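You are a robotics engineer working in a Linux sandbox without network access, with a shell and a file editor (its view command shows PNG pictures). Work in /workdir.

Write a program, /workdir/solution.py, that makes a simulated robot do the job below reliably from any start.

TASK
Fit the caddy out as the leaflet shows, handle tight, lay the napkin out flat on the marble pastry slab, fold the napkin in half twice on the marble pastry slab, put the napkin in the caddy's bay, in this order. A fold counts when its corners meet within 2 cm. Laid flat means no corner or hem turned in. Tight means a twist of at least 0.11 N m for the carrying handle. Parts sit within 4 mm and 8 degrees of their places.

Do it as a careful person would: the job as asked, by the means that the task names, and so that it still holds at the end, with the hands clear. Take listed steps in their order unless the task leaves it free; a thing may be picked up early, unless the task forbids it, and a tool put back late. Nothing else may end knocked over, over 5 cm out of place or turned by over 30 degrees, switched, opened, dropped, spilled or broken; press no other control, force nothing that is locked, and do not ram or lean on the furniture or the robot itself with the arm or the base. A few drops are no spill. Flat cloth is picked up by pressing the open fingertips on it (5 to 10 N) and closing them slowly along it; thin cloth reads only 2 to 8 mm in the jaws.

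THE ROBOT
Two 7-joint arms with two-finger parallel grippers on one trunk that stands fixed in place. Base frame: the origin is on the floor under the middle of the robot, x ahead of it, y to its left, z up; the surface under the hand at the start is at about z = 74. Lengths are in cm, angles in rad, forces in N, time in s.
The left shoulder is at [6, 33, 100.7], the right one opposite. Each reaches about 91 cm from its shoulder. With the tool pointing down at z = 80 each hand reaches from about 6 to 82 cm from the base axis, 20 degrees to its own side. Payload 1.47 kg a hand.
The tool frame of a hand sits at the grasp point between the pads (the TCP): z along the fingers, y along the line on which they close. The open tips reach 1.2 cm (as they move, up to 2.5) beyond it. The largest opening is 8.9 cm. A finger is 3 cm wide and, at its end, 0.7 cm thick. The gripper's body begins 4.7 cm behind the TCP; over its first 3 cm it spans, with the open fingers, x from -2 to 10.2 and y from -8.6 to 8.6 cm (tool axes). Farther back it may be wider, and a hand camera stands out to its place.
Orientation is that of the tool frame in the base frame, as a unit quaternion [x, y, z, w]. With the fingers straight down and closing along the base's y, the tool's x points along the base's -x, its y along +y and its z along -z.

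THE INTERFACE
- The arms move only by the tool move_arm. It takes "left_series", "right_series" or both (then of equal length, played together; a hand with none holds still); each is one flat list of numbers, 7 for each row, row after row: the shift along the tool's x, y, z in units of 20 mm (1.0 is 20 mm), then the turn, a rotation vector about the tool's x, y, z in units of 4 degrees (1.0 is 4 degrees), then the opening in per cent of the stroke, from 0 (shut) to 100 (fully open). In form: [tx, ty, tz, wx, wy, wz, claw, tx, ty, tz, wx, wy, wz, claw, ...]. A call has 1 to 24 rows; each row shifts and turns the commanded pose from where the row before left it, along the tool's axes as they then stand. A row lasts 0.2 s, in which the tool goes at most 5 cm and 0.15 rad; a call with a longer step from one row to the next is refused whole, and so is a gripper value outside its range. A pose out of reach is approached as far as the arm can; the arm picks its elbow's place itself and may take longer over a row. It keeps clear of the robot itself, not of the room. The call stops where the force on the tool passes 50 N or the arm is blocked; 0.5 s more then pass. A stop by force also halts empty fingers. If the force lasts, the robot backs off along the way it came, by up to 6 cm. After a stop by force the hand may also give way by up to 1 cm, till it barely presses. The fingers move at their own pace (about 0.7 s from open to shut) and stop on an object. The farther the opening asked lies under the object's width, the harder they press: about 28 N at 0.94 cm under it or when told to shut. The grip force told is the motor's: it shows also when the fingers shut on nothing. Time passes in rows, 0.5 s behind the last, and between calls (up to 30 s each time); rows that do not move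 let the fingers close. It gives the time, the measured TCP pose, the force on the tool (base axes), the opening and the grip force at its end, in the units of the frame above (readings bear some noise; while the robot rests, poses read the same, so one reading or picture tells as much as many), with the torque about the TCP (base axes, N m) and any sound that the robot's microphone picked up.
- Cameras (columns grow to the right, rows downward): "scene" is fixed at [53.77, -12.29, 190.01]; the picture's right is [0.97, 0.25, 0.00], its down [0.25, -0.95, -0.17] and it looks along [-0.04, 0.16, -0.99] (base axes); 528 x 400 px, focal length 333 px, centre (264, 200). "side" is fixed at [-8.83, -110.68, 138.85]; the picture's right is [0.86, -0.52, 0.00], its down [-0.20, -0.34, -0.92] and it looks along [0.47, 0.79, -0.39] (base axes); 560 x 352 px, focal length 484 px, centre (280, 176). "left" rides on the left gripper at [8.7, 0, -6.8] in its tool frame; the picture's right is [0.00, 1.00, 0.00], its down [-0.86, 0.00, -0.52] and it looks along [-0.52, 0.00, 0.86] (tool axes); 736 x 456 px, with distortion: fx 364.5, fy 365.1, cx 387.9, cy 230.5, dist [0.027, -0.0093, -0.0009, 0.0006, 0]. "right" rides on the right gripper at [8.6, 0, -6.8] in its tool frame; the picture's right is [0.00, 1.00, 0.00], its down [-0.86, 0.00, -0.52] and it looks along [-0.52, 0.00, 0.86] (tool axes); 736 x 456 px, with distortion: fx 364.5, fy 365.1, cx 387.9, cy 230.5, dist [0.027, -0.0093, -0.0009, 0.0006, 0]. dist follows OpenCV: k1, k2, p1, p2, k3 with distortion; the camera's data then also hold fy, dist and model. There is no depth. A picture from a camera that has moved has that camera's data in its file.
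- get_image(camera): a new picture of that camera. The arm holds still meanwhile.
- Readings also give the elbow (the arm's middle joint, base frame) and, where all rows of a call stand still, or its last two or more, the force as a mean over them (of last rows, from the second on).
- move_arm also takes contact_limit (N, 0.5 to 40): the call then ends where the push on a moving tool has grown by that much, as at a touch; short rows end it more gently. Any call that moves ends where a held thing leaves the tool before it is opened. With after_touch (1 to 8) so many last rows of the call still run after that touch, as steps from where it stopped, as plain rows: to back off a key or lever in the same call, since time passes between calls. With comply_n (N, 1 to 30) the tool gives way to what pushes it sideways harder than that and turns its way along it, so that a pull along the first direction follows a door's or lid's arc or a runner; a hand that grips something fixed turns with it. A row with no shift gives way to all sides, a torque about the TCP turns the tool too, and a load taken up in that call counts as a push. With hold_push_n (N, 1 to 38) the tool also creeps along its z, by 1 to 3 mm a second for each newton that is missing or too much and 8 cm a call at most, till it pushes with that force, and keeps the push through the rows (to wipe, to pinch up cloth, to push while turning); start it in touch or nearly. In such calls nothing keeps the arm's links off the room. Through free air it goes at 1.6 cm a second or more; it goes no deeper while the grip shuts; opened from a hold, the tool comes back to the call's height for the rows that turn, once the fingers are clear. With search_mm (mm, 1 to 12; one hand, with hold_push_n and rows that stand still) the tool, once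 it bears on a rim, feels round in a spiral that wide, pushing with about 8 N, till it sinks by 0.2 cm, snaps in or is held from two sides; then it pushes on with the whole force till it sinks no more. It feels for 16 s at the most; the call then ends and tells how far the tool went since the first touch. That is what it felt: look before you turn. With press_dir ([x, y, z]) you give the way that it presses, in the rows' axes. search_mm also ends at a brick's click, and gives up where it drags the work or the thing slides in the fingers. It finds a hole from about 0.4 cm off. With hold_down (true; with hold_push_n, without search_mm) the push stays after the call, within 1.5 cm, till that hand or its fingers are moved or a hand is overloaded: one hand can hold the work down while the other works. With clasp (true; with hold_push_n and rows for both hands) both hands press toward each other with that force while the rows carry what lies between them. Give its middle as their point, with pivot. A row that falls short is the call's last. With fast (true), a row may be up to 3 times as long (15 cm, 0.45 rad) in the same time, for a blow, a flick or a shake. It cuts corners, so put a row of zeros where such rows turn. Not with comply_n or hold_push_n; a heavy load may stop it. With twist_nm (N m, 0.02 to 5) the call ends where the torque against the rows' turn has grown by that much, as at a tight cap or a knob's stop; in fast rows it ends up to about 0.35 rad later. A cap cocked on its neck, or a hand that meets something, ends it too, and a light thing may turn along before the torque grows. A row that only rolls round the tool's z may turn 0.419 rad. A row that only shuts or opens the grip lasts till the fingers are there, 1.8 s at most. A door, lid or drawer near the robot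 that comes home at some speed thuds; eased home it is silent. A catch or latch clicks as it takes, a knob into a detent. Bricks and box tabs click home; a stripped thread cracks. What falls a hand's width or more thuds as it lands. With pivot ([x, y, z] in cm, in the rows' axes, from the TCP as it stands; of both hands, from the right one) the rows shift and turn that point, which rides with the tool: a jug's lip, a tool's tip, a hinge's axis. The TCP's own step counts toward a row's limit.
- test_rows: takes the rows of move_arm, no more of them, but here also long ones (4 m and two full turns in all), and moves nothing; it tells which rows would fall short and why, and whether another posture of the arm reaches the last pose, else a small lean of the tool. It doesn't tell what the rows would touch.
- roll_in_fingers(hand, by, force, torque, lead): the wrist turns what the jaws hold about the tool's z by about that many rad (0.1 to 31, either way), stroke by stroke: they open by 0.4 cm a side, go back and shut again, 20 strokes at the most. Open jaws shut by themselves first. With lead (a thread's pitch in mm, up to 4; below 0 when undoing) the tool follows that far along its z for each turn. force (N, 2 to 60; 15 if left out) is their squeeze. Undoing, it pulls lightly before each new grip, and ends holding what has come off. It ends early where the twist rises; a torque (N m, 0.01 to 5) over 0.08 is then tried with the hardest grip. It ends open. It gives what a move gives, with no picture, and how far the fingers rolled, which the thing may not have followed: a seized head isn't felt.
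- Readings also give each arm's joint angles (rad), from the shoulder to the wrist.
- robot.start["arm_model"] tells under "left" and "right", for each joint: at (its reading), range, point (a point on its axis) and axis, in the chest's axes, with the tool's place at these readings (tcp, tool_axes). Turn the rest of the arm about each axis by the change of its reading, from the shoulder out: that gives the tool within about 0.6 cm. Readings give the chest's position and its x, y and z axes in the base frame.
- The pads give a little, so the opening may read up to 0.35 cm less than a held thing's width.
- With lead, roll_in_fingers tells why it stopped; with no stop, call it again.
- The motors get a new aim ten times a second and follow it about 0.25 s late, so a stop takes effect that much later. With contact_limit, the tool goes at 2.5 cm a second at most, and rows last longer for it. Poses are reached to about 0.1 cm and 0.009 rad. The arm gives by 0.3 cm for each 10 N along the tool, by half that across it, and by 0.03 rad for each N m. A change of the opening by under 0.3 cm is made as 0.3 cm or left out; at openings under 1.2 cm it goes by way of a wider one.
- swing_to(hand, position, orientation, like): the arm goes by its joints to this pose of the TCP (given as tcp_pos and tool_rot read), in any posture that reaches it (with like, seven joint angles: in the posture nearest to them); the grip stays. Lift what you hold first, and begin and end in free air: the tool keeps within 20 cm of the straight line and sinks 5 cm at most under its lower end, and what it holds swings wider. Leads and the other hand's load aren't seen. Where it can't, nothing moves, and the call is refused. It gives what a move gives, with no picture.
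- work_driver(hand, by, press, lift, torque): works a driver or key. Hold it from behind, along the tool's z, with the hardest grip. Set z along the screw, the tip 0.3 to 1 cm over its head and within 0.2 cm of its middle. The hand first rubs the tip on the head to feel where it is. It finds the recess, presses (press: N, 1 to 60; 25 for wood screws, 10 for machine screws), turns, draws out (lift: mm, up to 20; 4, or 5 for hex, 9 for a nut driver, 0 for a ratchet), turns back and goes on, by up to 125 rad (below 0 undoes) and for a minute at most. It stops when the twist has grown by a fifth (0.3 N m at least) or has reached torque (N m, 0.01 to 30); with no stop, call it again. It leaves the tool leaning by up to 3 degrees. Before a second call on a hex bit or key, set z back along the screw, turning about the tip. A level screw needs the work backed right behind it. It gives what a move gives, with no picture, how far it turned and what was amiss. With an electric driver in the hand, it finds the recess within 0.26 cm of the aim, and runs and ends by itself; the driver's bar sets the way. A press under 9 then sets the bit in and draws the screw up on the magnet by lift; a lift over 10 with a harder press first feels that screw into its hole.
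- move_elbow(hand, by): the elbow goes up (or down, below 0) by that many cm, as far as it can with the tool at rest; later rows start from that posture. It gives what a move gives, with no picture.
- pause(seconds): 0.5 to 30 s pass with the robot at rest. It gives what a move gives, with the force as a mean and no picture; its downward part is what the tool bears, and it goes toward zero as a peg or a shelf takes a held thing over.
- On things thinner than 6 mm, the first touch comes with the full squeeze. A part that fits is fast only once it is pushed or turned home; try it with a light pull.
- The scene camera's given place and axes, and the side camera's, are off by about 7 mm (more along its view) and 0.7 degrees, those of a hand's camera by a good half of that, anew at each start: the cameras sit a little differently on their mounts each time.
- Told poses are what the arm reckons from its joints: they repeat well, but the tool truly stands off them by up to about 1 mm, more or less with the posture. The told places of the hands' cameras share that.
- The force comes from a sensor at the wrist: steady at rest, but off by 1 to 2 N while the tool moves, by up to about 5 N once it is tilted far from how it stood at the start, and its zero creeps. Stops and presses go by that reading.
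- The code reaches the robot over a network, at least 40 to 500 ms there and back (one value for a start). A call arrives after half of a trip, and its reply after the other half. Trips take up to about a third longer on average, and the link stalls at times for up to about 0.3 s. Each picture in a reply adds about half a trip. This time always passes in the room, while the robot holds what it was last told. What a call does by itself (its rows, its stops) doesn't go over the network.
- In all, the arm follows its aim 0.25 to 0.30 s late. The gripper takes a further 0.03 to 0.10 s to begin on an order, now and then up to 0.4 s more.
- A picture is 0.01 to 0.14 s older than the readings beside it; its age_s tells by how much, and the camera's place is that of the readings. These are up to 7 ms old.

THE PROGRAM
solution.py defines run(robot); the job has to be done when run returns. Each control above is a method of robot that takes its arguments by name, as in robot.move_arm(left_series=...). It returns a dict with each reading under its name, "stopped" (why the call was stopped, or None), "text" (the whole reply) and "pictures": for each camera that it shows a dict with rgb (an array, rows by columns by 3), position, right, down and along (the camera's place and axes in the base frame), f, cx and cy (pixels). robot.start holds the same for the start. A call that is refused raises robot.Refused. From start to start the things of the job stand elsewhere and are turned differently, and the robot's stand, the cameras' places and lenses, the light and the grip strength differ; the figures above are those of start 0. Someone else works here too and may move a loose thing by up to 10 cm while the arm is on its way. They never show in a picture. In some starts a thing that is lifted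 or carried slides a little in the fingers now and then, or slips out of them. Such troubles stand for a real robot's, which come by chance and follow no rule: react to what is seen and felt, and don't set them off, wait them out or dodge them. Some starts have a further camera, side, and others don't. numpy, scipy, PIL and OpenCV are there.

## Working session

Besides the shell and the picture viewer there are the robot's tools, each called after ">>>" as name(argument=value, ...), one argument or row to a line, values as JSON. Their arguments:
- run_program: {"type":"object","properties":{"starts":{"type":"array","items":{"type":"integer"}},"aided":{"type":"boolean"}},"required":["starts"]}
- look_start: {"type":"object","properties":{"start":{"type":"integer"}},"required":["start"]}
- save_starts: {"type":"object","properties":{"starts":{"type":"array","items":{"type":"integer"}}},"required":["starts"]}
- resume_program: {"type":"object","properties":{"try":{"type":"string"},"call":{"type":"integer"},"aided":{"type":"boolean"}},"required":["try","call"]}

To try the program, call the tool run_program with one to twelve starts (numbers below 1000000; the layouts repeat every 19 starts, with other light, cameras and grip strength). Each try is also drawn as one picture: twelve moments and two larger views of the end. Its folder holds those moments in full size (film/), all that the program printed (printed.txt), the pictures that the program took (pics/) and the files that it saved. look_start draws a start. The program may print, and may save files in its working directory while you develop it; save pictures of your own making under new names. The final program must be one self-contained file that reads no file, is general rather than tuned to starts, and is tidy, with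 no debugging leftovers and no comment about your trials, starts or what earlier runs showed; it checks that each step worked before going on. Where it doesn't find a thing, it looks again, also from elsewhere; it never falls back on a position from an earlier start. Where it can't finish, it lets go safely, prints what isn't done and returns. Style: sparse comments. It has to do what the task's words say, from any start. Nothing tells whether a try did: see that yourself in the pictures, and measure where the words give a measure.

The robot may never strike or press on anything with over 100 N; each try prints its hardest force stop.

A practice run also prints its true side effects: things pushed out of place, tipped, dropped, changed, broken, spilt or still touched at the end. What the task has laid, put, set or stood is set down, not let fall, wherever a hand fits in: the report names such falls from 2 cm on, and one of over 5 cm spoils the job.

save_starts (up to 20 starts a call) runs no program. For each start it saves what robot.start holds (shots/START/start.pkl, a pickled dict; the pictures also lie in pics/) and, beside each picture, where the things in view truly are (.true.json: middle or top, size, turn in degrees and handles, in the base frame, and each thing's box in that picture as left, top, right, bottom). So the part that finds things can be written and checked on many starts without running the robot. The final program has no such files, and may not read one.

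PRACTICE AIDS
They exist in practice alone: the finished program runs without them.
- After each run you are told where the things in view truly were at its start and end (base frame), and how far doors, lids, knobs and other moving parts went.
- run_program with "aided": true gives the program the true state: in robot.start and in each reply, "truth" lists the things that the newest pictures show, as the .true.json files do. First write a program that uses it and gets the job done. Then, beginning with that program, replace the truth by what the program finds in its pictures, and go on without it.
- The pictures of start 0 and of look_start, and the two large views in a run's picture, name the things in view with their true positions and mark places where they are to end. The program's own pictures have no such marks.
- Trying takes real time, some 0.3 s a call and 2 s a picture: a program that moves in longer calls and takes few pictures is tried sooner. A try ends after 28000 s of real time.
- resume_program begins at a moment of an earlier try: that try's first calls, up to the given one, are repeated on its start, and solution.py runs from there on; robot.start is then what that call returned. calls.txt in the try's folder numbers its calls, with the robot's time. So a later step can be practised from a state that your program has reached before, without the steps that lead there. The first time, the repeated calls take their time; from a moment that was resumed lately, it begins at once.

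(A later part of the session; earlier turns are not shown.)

```bash
cd /workdir && cat src/cloth_see.py
```

```text
# ---------------------------------------------------------------- seeing the napkin

SIDE = 33.0
PITCH = SIDE / 8
STRIPE = 0.75
CHECK = PITCH - STRIPE


def disc(radius):
    size = 2 * int(round(radius)) + 1
    return cv2.getStructuringElement(cv2.MORPH_ELLIPSE, (size, size))


def largest(mask):
    labels, _ = ndimage.label(mask)
    return ndimage.binary_fill_holes(labels == 1 + np.argmax(np.bincount(labels.ravel())[1:]))


class Hem:
    """A straight stretch of the napkin's own edge, with the cloth on its left."""

    def __init__(self, start, end):
        self.ends, self.length, self.way = np.array([start, end]), norm(end - start), unit(end - start)
        self.inward = across(self.way)
        self.checks, self.corner = [], [0.0, 0.0]


class Cloth:
    """The napkin as pictures from above show it: outline, whole checks and hems."""

    def __init__(self, views, centre, z, slab):
        self.grid = grid = Grid(centre, 42, 0.125, z)
        self.rgb, self.seen = np.zeros(grid.shape + (3,), np.uint8), np.zeros(grid.shape, bool)
        for view in views:
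            seen = view.sees(grid.points)
            self.rgb[seen], self.seen = view.sample(view.rgb, grid.points)[seen], self.seen | seen
        self.tone = greenness(self.rgb)
        sure = self.seen & (self.tone > 0.25)
        if sure.sum() * grid.step ** 2 < 30:
            raise Failed("the napkin is not in view")
        green = (self.seen & (self.tone > 0.33 * np.median(self.tone[sure]))).astype(np.uint8)
        green = cv2.morphologyEx(green, cv2.MORPH_OPEN, disc(1))
        self.mask = self._with_border(largest(cv2.morphologyEx(green, cv2.MORPH_CLOSE, disc(1.1 / grid.step))), slab)
        self.green = (green > 0) & self.mask
        self.area = self.mask.sum() * grid.step ** 2
        self.centre = grid.xy[self.mask].mean(0)
        self.cut = grid.xy[ndimage.binary_dilation(self.mask, iterations=8) & ~self.seen]
        contour = max(cv2.findContours(self.mask.astype(np.uint8), cv2.RETR_EXTERNAL,
                                       cv2.CHAIN_APPROX_NONE)[0], key=len)
        self.outline = grid.place(contour[:, 0, ::-1])
        if cv2.contourArea(self.outline.astype(np.float32), oriented=True) < 0:
            self.outline = self.outline[::-1]
        self.checks = self._whole_checks()
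        self.hems = self._hems()

    def _with_border(self, mask, slab):
        """Adds the pale stripes along the edge, which are yellower than the marble beside them."""
        logs = np.log(cv2.GaussianBlur(self.rgb.astype(np.float32), (0, 0), 1.0) + 4)
        tint, away = logs[..., 1] - logs[..., 2], ndimage.distance_transform_edt(~mask) * self.grid.step
        marble = self.seen & (slab.margin(self.grid.xy) > 0.5)
        ring = (marble & (away > 1.3) & (away < 3)).astype(np.float32)
        beside = cv2.GaussianBlur(tint * ring, (0, 0), 12) / (cv2.GaussianBlur(ring, (0, 0), 12) + 1e-6)
        pale = marble & (away < 1.1) & (tint > beside + 0.065)
        return largest(mask | cv2.morphologyEx((mask | pale).astype(np.uint8), cv2.MORPH_OPEN, disc(2)))

    @cached_property
    def shape(self):
        """The rectangle that fits the outline best."""
        centre, size, angle = cv2.minAreaRect(self.outline.astype(np.float32))
        rect = Rect(centre, math.radians(angle), size)
        for _ in range(3):
            local = rect.local(self.outline)
            axis = np.argmin(rect.size / 2 - abs(local), 1)
            sides = [local[(axis == i) & (sign * local[:, i] > 0)] for i in (0, 1) for sign in (-1, 1)]
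            if min(map(len, sides)) < 10:
                break
            spread = np.concatenate([(side - side.mean(0)) @ (1, 1j) * (1j if i < 2 else 1) for i, side in enumerate(sides)])
            low, high = np.reshape([np.median(side[:, i // 2]) for i, side in enumerate(sides)], (2, 2)).T
            rect = Rect(rect.world((low + high) / 2), rect.angle + np.angle((spread ** 2).sum()) / 2, high - low)
        return rect

    @cached_property
    def flaws(self):
        """How far the outline strays from its rectangle, and how far it stays from that one's corners."""
        return (float(abs(self.shape.margin(self.outline)).max()),
                float(np.linalg.norm(self.outline[:, None] - self.shape.corners(), axis=-1).min(0).max()))

    @cached_property
    def sides(self):
        """The distances between the outline's corners."""
        local = self.shape.local(self.outline)
        corners = local[np.argmax(local @ np.array([(-1, 1, 1, -1), (-1, -1, 1, 1)]), 0)]
        return np.linalg.norm(corners - np.roll(corners, 1, 0), axis=1)

    def bite(self, point, reach=3.7):
        """The middle of the cloth that lies near a point of the outline."""
        cloth = self.grid.xy[self.mask]
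        return cloth[np.linalg.norm(cloth - point, axis=1) < reach].mean(0)

    def covers(self, xy):
        return self.grid.read(self.mask, xy) > 0.5

    def _whole_checks(self):
        checks = []
        labels, _ = ndimage.label(self.green)
        for index, box in enumerate(ndimage.find_objects(labels), 1):
            xy = self.grid.xy[box][labels[box] == index]
            area = len(xy) * self.grid.step ** 2
            if not 0.72 * CHECK ** 2 < area < 1.3 * CHECK ** 2:
                continue
            centre = xy.mean(0)
            angle = (np.angle(np.sum(((xy - centre) @ [1, 1j]) ** 4)) + np.pi) / 4
            local = (xy - centre) @ np.array([ray(angle), across(ray(angle))]).T
            sides = np.ptp(local, axis=0)
            if area > 0.86 * sides.prod() and np.all(abs(sides - CHECK) < 0.65):
                checks.append((centre, angle))
        return checks

    def _hems(self):
        hems = []
        probe = np.array([(out, side) for out in (1.5, 2.2, 2.9) for side in (-1.1, 0, 1.1)])
        for (centre, angle), quarter in itertools.product(self.checks, range(4)):
            out = ray(angle + quarter * np.pi / 2)
            edge = centre + out * CHECK / 2
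            beyond = edge + probe @ np.array([out, across(out)])
            if self.covers(beyond).any() or self.grid.read(self.seen, beyond).min() < 0.5:
                continue
            found = Hem(*self._follow(self.outline[np.argmin(np.linalg.norm(self.outline - edge, axis=1))], across(out)))
            if abs(found.way @ out) > 0.13 or not -0.5 < (edge - found.ends[0]) @ found.inward < STRIPE + 0.5:
                continue
            for hem in hems:
                if np.linalg.norm(hem.ends - found.ends, axis=1).max() < 2.5:
                    break
            else:
                hems.append(hem := found)
            hem.checks.append(centre)
        for hem, other, end in itertools.product(hems, hems, (0, 1)):
            if abs(other.way @ hem.way) < 0.25 and norm(other.ends[1 - end] - hem.ends[end]) < 2.6:
                reach = (other.ends[0] - hem.ends[0]) @ other.inward / (hem.way @ other.inward)
                gap = np.linalg.norm(self.outline - hem.ends[0] - reach * hem.way, axis=1).min()
                hem.corner[end] = 1.0 if gap < 0.55 else 0.5
        return [hem for hem in hems if len(hem.checks) > 1 or any(hem.corner)]

    def tips(self):
        """Jutting points of the outline as (likeness to a true corner, place, way out), best first."""
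        steps = np.linalg.norm(np.diff(self.outline, axis=0, append=self.outline[:1]), axis=1)
        run = np.cumsum(steps) - steps

        def outline_at(offset):
            return np.stack([np.interp(run + offset, run, xy, period=steps.sum()) for xy in self.outline.T], -1)

        arms = [(outline_at(5.0 * side) - outline_at(0.5 * side)) @ [1, 1j] for side in (-1, 1)]
        bend = np.angle(-arms[1] / arms[0])
        slope = np.gradient(cv2.GaussianBlur(self.tone, (0, 0), 1.0))
        slope = (slope[0] + 1j * slope[1]) * ndimage.binary_erosion(self.mask, iterations=6)
        weave = slope ** 4 / (abs(slope) ** 2 + 1e-9)
        tips = []
        for i in np.flatnonzero((bend > 0.6) & (bend == ndimage.maximum_filter1d(bend, 41, mode="wrap"))):
            out = np.angle(-sum(arm[i] / abs(arm[i]) for arm in arms))
            near = np.linalg.norm(self.grid.xy - self.outline[i], axis=-1) < 8.0
            grain = weave[near].sum() / (abs(weave[near]).sum() + 1e-9)
            square = np.mean([np.real(grain * np.conj(arm[i] / abs(arm[i])) ** 4) for arm in arms])
            tips.append((square - 0.6 * abs(bend[i] - np.pi / 2), self.outline[i], ray(out)))
        return sorted(tips, key=lambda tip: -tip[0])

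    def vertices(self, tips):
        """The corners of the outline's hull as (likeness to a true corner, place)."""
        hull = cv2.approxPolyDP(cv2.convexHull(self.outline.astype(np.float32)), 1.0, True)[:, 0].astype(float)
        corners = [(hem.corner[end], hem.ends[end]) for hem in self.hems for end in (0, 1)]
        corners += [(0.5 * max(likeness, 0) + 0.5 * ramp(norm(place - self.centre), 16, 22), place) for likeness, place, _ in tips]
        return [(max([likeness for likeness, place in corners if norm(place - vertex) < 2.5], default=0), vertex) for vertex in hull]

    def _follow(self, point, way):
        """The ends of the straight run of the outline through a point."""
        count = len(self.outline)
        middle = int(np.argmin(np.linalg.norm(self.outline - point, axis=1)))
        ring = np.roll(self.outline, count // 2 - middle, axis=0)
        for tolerance in (0.7, 0.9, 1.0):
            off = np.flatnonzero(abs((ring - point) @ across(way)) > tolerance)
            first = off[off < count // 2].max(initial=-1) + 1
            run = ring[first:off[off > count // 2].min(initial=count)]
            along = (run - point) @ way
            core = run[(along > along.min() + 0.8) & (along < along.max() - 0.8)]
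            if len(core) > 20:
                point, fitted = core.mean(0), np.linalg.svd(core - core.mean(0), full_matrices=False)[2][0]
                way = fitted * np.sign(fitted @ way)
        along, off = (run - point) @ way, (run - point) @ across(way)
        ends = []
        for limit, sign in ((along.min(), 1), (along.max(), -1)):
            near = abs(along - limit - 2.0 * sign) < 1.0
            ends.append(point + limit * way + (np.median(off[near]) if near.any() else 0) * across(way))
        return ends
```

```bash
cd /workdir && cat src/cloth_do.py
```

```text
# ---------------------------------------------------------------- handling the napkin

PINCH, LOOSE = 45.0, 25.0
GATHER, INSET = PINCH / 100 * STROKE / 2, FINGER + 0.5
RIDGE_LEANS = np.linspace(-0.36, 0.36, 7)


class Lay:
    """A way to take the napkin up and draw it out again.

    Places are given in the frame of the hold: from the middle between the fingers, x the way of the draw.
    `follow` lists pairs of places of which the next step will need one.
    """

    def __init__(self, kind, frame, span, outline, follow=(), lead=5.0):
        self.kind, self.frame, self.outline, self.follow = kind, frame, np.array(outline, float), follow
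        self.points = np.array([(0, span / 2), (0, -span / 2)] if span else [(0, 0)], float)
        self.ridge = np.pi / 2 if span else 0.0
        self.hang = np.linalg.norm(self.outline[:, None] - self.points, axis=-1).min(1).max()
        if span > 10:
            self.hang = -self.outline[:, 0].min()
        self.run, self.top = self.hang + lead, self.hang + lead / 2 - 0.5


def between(first, second):
    """The frame of a hold at two places, with the first on its left."""
    return Rect((first + second) / 2, bearing(first - second) - np.pi / 2)


def sheet(width, length):
    return [(GATHER, width / 2), (GATHER, -width / 2), (GATHER - length, -width / 2), (GATHER - length, width / 2)]


def by_tip(place, out):
    end = 2.5 - SIDE * math.sqrt(2)
    follow = [[(0, 0), (end + 13, -9)], [(end + 13, 9), (0, 0)]]
    return Lay("tip", Rect(place, bearing(out)), 0, [(2.5, 0), (end + 13, 12), (end, 0), (end + 13, -12)], follow)


def by_chord(first, second, corners):
    """Holding two places far apart on the outline, with the cloth to the right of the way from first to second."""
    span, side = norm(first - second), 1 if corners[0] > corners[1] else -1
    tip = np.array([0, side * (span / 2 + 2.5)])
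    hem, other = np.array([(-0.89, -0.45 * side), (0.45, -0.89 * side)])
    far, beside = tip + SIDE * hem, tip + SIDE * (hem + other)
    return Lay("chord", between(first, second), span, [tip + (GATHER, 0), far, beside, (GATHER, 0) - tip],
               [[beside - 2 * (hem + other), far - 2 * (hem - other)][::side]])


def by_hem(hem):
    span = min(hem.length, SIDE) - 2 * INSET
    frame = Rect(hem.ends.mean(0) + (GATHER - 0.3) * hem.inward, bearing(-hem.inward))
    if hem.length > SIDE - 3.5:
        middle, reach = GATHER - SIDE / 2, SIDE / 2 - INSET
        follow = [[(middle, reach), (middle, -reach)], [(middle + reach, 0), (middle - reach, 0)]]
        return Lay("hem", frame, span, sheet(SIDE, SIDE), follow + [ends[::-1] for ends in follow])
    side = 1 if hem.corner[1] > hem.corner[0] else -1
    near = side * (span / 2 + INSET)
    beside = [(GATHER - INSET, near - side * GATHER), (GATHER - SIDE + INSET, near - side * GATHER)]
    return Lay("part", frame, span, np.add(sheet(SIDE, SIDE), (0, near - side * SIDE / 2)), [beside[::side]])


def by_middle(shape, quarter):
    """Taking a flat shape up along its middle line, so that it is drawn out folded in half."""
    length, width = np.roll(shape.size, quarter)
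    ends = [(GATHER - INSET, 0), (GATHER - length / 2 + INSET, 0)]
    return Lay("fold", Rect(shape.centre, shape.angle + quarter * np.pi / 2), width - 2 * INSET,
               sheet(width, length / 2), [ends, ends[::-1]] if width > 0.75 * SIDE else [])


def by_spine(shape, quarter):
    length, width = np.roll(shape.size, quarter)
    angle = shape.angle + quarter * np.pi / 2
    return Lay("stow", Rect(shape.centre + (length / 2 - GATHER + 0.3) * ray(angle), angle), width - 2 * INSET,
               sheet(width, length), lead=3.0)


def ways_to_spread(cloth):
    """Holds that may open the napkin further, each with its worth."""
    for hem in cloth.hems:
        if hem.length > SIDE - 3.5:
            yield 20 + 3 * sum(hem.corner), by_hem(hem)
        elif hem.length > 14:
            yield 0.55 * hem.length - 1 + 3 * sum(hem.corner), by_hem(hem)
    tips = cloth.tips()
    for likeness, place, out in tips:
        yield 5 * likeness + 0.3 * (norm(place - cloth.centre) - 20), by_tip(cloth.bite(place, 4.5), out)
    for (likeness0, first), (likeness1, second) in itertools.permutations(cloth.vertices(tips), 2):
        span, beyond = norm(first - second), between(first, second).local(cloth.outline)[:, 0].max()
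        if 22 < span < 41 and beyond < 7:
            corners = likeness0, likeness1
            yield (9 + 3 * max(corners) + min(corners) - 0.4 * abs(span - 35) - 0.5 * beyond,
                   by_chord(cloth.bite(first), cloth.bite(second), corners))


class Napkin:
    """Lays the napkin out, folds it and stows it, always by drawing it out from the pinching hands."""

    def __init__(self, rig, room, slab, caddy):
        self.rig, self.room, self.slab, self.caddy = rig, room, slab, caddy
        self.table = Rect(slab.centre + (4, 4), slab.angle, slab.size + 8)
        self.centre, self.drawn = slab.centre + (10, 0), 0.0
        self.chance = np.random.default_rng(0)

    def floor(self, xy):
        return self.rig.table + (CADDY_TOP - BAY_DEPTH) * (self.caddy.margin(xy) > 0)

    def look(self):
        rig, slab = self.rig, self.slab
        self.room.reach("left", rig.parked("left"), 100)
        for spot in (self.centre, slab.centre, self.caddy.centre, slab.centre + (20, 0), slab.centre + (20, 30)):
            views, aim, cloth = [], spot, None
            while len(views) < 3 and (cloth is None or len(cloth.cut)):
                out = ray(rig.outward("right", aim))
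                views.append(self.room.view("right", aim + 4 * out, 52, -4 * out))
                try:
                    cloth = Cloth(views, spot, self.floor(spot) + 0.2, slab)
                except Failed:
                    break
                spot = self.centre = cloth.centre
                aim = (spot + cloth.cut.mean(0)) / 2 if len(cloth.cut) else spot
            if cloth:
                return cloth
        raise Failed("the napkin was not found")

    def grips(self, lay, hold, frame, z):
        """Fingertips, heading and wrist angle of each hand when the hold stands at `frame`."""
        grips = {}
        for hand, (point, side) in hold.items():
            before, tips = lay.frame.world(point), at(frame.world(point), z)
            start, spin = lay.frame.angle + lay.ridge + side, wrap(frame.angle - lay.frame.angle)
            outward = self.rig.outward(hand, before)
            wrist = wrap(start - outward) + spin - wrap(self.rig.outward(hand, tips) - outward)
            grips[hand] = tips, start + spin, wrist
        return grips

    def posture(self, lay, hold, frame, height=0.0, back=0.0):
        """The room left and the hands' axes; `back` leans the fingers toward the napkin's far end."""
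        def leans(hand, tips, heading):
            ways = np.outer(RIDGE_LEANS, ray(heading)) - back * ray(frame.angle)
            if height:
                ways = np.concatenate([ways, np.outer(np.arange(0.2, 1.3, 0.2), ray(self.rig.outward(hand, tips)))])
            return np.stack([np.linalg.norm(ways, axis=1), np.arctan2(ways[:, 1], ways[:, 0])], 1)

        return self.room.postures(self.grips(lay, hold, frame, self.floor(frame.centre) + height), leans,
                                  finger_shape(2 * GATHER if frame is lay.frame else 1.5))

    def holds(self, lay):
        """The ways to share out the pinches among the hands."""
        holds = [dict(zip(hands, zip(lay.points, sides))) for hands in itertools.permutations(HANDS, len(lay.points))
                 for sides in itertools.product((0, np.pi), repeat=len(hands))]
        holds = [(self.posture(lay, hold, lay.frame)[0], hold) for hold in holds]
        return sorted([hold for hold in holds if hold[0] > 0], key=lambda hold: -hold[0])

    def ease(self, left, right):
        """How well the hands can take hold at two places."""
        lay = Lay("", between(left, right), norm(left - right), [(0, 0)])
        hands = HANDS[::1 if math.cos(lay.frame.angle + 0.5) > 0 else -1]
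        skew = abs(math.sin(lay.frame.angle + 0.5))
        return max(self.posture(lay, dict(zip(hands, zip(lay.points, sides))), lay.frame)[0]
                   for sides in ((0, np.pi), (np.pi, np.pi), (0, 0))) - skew ** 2

    def on_slab(self, lay, prospect=None):
        """Places on the slab to draw to, each with its merit."""
        area, least = (self.slab, 1.2) if lay.kind in ("hem", "fold") else (self.table, 0.0)
        middle = (lay.outline.min(0) + lay.outline.max(0)) / 2
        rim = np.concatenate(np.linspace(lay.outline, np.roll(lay.outline, 1, 0), 4, False))
        passed = np.concatenate([rim, rim - (lay.run - lay.hang - 2.5, 0)])
        places, goals = self.slab.centre + lattice(*[np.arange(-14, 14.1, 1.0)] * 2), []
        for angle in self.slab.angle + np.radians(np.arange(0, 360, 15)):
            turned, spin = Rect((0, 0), angle), abs(wrap(angle - lay.frame.angle))
            centres = places - turned.world(middle)
            swept = at(centres[:, None] + turned.world(passed), self.rig.table)
            room = np.min([area.margin(centres[:, None] + turned.world(lay.outline)).min(1) - least,
                           self.table.margin(centres[:, None] + turned.world(lay.points - (lay.run, 0))).min(1) - 2,
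                           self.room.distance(swept).min(1) - 0.1, -self.caddy.margin(swept).max(1) - 1.5], 0)
            merit = (1.2 * np.sqrt(np.clip(room, 0, 3.5)) - 0.2 * spin
                     - 0.04 * np.linalg.norm(places - self.rig.shoulder["left"][:2], axis=1))
            merit[room < 0], ease = -np.inf, None
            for _ in range(4 * (spin < 2.2 or len(lay.points) == 1)):
                best = np.argmax(merit)
                if merit[best] > -np.inf:
                    goal = Rect(centres[best], angle)
                    if prospect is None:
                        ease = max([self.ease(*goal.world(ends)) for ends in lay.follow] or [AMPLE])
                    elif ease is None:
                        ease = prospect(Rect(places[best], angle, np.ptp(lay.outline, axis=0)))
                    goals.append((merit[best] + max(ease, -5), goal))
                merit[np.linalg.norm(places - places[best], axis=1) < 3.5] = -np.inf
        return goals

    def in_bay(self, lay):
        goals = []
        for quarter, ahead, aside in itertools.product(range(4), (0, -1, 1), (0, -1.2, 1.2)):
            angle = self.caddy.angle + (quarter - 1) * np.pi / 2
            goal = Rect(self.caddy.world(BAY_CENTRE) + Rect((0, 0), angle).world((ahead, aside) - lay.outline.mean(0)), angle)
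            hanging = at(goal.world(np.linspace(lay.outline[0], lay.outline[1], 9) * (0, 1) - (lay.run, 0)), self.rig.table + 3)
            free = self.room.distance(hanging, [name for name in self.room.boxes if "caddy" in name]).min()
            if free > 0.5:
                goals.append((-0.5 * abs(ahead) - 0.5 * abs(aside) - 0.2 * abs(wrap(angle - lay.frame.angle)), goal))
        return goals

    def route(self, lay, hold, goal, back, least=-np.inf):
        """The room left on the way, and the stations of the pinch, of the lift and of the draw."""
        start = Rect(goal.world((-lay.run, 0)), goal.angle)
        ends = []
        for frame, height, lean in ((goal, 0, back), (start, lay.top, 0), (lay.frame, 0, 0)):
            ends.insert(0, self.posture(lay, hold, frame, height, lean))
            if ends[0][0] <= least:
                return ends[0][0], None
        source, floor = self.floor(lay.frame.centre), self.floor(goal.centre)
        over = max(source, floor) > self.rig.table
        cruise = floor + lay.top + 4 * over
        spin, shift = wrap(goal.angle - lay.frame.angle), start.centre - lay.frame.centre
        path = [(Rect(lay.frame.centre + ramp(t, 0.4 * over, 1) * shift, lay.frame.angle + ramp(t, 0.33, 1) * spin),
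                 source + (cruise - source) * ramp(t, 0, 0.6 - 0.2 * over), t) for t in np.linspace(0, 1, 13 + 4 * over)]
        lifted = len(path)
        end = getattr(lay, "end", 0.8)
        slope = np.array([(0, end), (3, end + 1), (2 * lay.hang - lay.run + 1, lay.hang + 2 - (lay.run - lay.hang)), (lay.run, lay.top)])
        path += [(Rect(goal.world((-run, 0)), goal.angle), floor + np.interp(run, *slope.T), 2 - run / lay.run)
                 for run in np.linspace(lay.run, 0, math.ceil(lay.run / 2) + 1)]
        stations, score = [{} for _ in path], min(end[0] for end in ends)
        for hand in hold:
            swings = np.array([split(end[1][hand])[0] for end in ends])
            for station, (frame, z, share) in zip(stations, path):
                tips, heading, _ = self.grips(lay, hold, frame, z)[hand]
                axes = turn([np.interp(share, (0, 1, 2), column) for column in swings.T]) @ tool(heading)
                station[hand] = tips - TIP * axes[:, 2], axes
            positions, axes = (np.array(column) for column in zip(*[station[hand] for station in stations]))
            score = min(score, self.room.margins(hand, positions, axes, finger_shape(0)).min() + 0.5)
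        return score, (stations[0], stations[1:lifted], stations[lifted:])

    def choose(self, options, goals):
        """The best of the (worth, lay) options that can be done, as (merit, lay, goal, stations)."""
        best = (-np.inf,)
        for worth, lay in sorted(options, key=lambda option: -option[0]):
            holds = self.holds(lay) if worth + 3 * AMPLE > best[0] else []
            for merit, goal in sorted(goals(lay) if holds else [], key=lambda goal: -goal[0]):
                for (bound, hold), (back, bonus) in itertools.product(holds, BACKS):
                    least = max((best[0] - worth - merit - bonus) / 2, 0)
                    if bound > least:
                        score, stations = self.route(lay, hold, goal, back, least)
                        if score > least:
                            best = worth + merit + bonus + 2 * score, lay, goal, stations
        return best

    def pinch(self, station):
        rig = self.rig
        for hand in ("right", "left"):
            position, axes = station.get(hand, rig.parked(hand))
            self.room.reach(hand, (position + 3 * UP, axes), PINCH)
        rig.move([{hand: (position + 0.4 * UP, axes, PINCH) for hand, (position, axes) in station.items()}],
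                 step=1.0, contact_limit=4)
        for grips in ([PINCH] * 4, [*np.linspace(PINCH, 0, 7), 0, 0]):
            rig.play({hand: [[0] * 6 + [grip] for grip in grips] for hand in station}, hold_push_n=7)
        log(rig, 'pinch', *[x for hand in station for x in (hand, rig.pose(hand)[0] - station[hand][0], rig.width(hand), rig.force(hand))])

    def gripping(self):
        return [hand for hand in HANDS if self.rig.grip[hand] < 5 and self.rig.width(hand) > 0.08]

    def let_go(self, station, goal):
        """Opens the fingers and draws them off forward, so that the pinched edge falls flat."""
        def moved(ahead, up, grip):
            return {hand: (position + at(ahead * ray(goal.angle), up), axes, grip) for hand, (position, axes) in station.items()}

        self.rig.move([moved(0, 1.2, 0), moved(0, 1.2, LOOSE) | {"rows": 3}, moved(1.5, 5.2, LOOSE)], step=2)

    def nearest(self, stations):
        return int(np.argmin([sum(norm(pose[0] - self.rig.pose(hand)[0]) for hand, pose in station.items())
                              for station in stations]))

    def glide(self, stations):
        """Moves on through the stations, also after a slip."""
        try:
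            self.rig.move(stations)
        except Slipped:
            self.glide(stations[self.nearest(stations):])

    def draw(self, lay, goal, stations):
        """Pinches the napkin, lifts it and draws it out; tells whether it was held all the way."""
        rig, (taken, lift, lower) = self.rig, stations
        self.pinch(taken)
        if len(self.gripping()) < len(taken):
            return False
        try:
            rig.move(lift)
            rig.call("pause", seconds=1.0)
        except Slipped:
            pass
        log(rig, 'hang', [rig.width(h) for h in taken])
        if len(self.gripping()) < len(taken) and lay.kind == "stow":
            self.glide(lift[self.nearest(lift)::-1])
            return False
        self.glide(lift[self.nearest(lift):] + lower)
        self.centre, self.drawn = goal.world(lay.outline.mean(0)), goal.angle
        held = len(self.gripping()) == len(taken)
        log(rig, 'laid', [rig.width(h) for h in taken], [norm(split(rig.pose(h)[1])[0]) for h in taken])
        self.let_go(lower[-1], goal)
        return held

    def put_down(self):
        """Lowers what is still held until the fingers bear, and opens them."""
        rig = self.rig
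        if self.gripping():
            rig.move([{hand: (at(rig.pose(hand)[0], self.floor(rig.pose(hand)[0]) + TIP + 1.5),) for hand in self.gripping()}],
                     step=0.5, contact_limit=4)
        shut = [hand for hand in HANDS if rig.grip[hand] < 5]
        if shut:
            rig.move([{hand: (None, None, PINCH) for hand in shut} | {"rows": 3},
                      {hand: (rig.pose(hand)[0] + 5 * UP,) for hand in shut}])

    def attempt(self, options, goals):
        t = time.process_time()
        plan = self.choose(options, goals)[1:]
        if plan: log(self.rig, 'LAY', plan[0].kind, plan[0].frame.centre, round(np.degrees(plan[0].frame.angle)), 2 * plan[0].points[0, 1], list(plan[2][0]), 'to', plan[1].centre - self.slab.centre, round(np.degrees(plan[1].angle)), 'cpu', time.process_time() - t)
        else: log(self.rig, 'NO PLAN', [(w, l.kind) for w, l in options])
        try:
            return bool(plan) and self.draw(*plan)
        except Halted as halt:
            log(self.rig, 'HALT', halt)
            return False
        finally:
            self.put_down()

    def on_marble(self, cloth):
        return self.slab.margin(cloth.outline).min() > 0.3 and not len(cloth.cut)

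    def spread(self):
        """Draws the napkin out again and again until it lies flat."""
        widest, idle = 0, 0
        for count in range(TRIES):
            cloth = self.look()
            if self.on_marble(cloth) and cloth.sides.min() > SIDE - 1.6 and max(cloth.flaws) < 1.3:
                return cloth
            widest, idle = max(widest, cloth.area), 0 if cloth.area > widest + 30 else idle + 1
            self.attempt([(worth + min(idle, 5) * self.chance.normal(), lay) for worth, lay in ways_to_spread(cloth)], self.on_slab)
        raise Failed("the napkin could not be laid flat")

    def stowing(self, shape):
        """How well the folded napkin could be stowed from this place."""
        return 0.5 * self.choose([(0, by_spine(shape, 0))], self.in_bay)[0]

    def fold(self, cloth, second):
        long_way = int(np.argmax(cloth.shape.size))
        options = [(0, by_middle(cloth.shape, quarter)) for quarter in range(4) if not second or quarter % 2 == long_way]
        return self.attempt(options, lambda lay: self.on_slab(lay, self.stowing if second else None))

    def stow(self, cloth):
        quarter = int(np.argmin(abs(wrap(cloth.shape.angle + np.pi / 2 * np.arange(4) - self.drawn))))
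        return self.attempt([(0, by_spine(cloth.shape, quarter))], self.in_bay)


TRIES = 9
BACKS = [(0.0, 0.0)]
```

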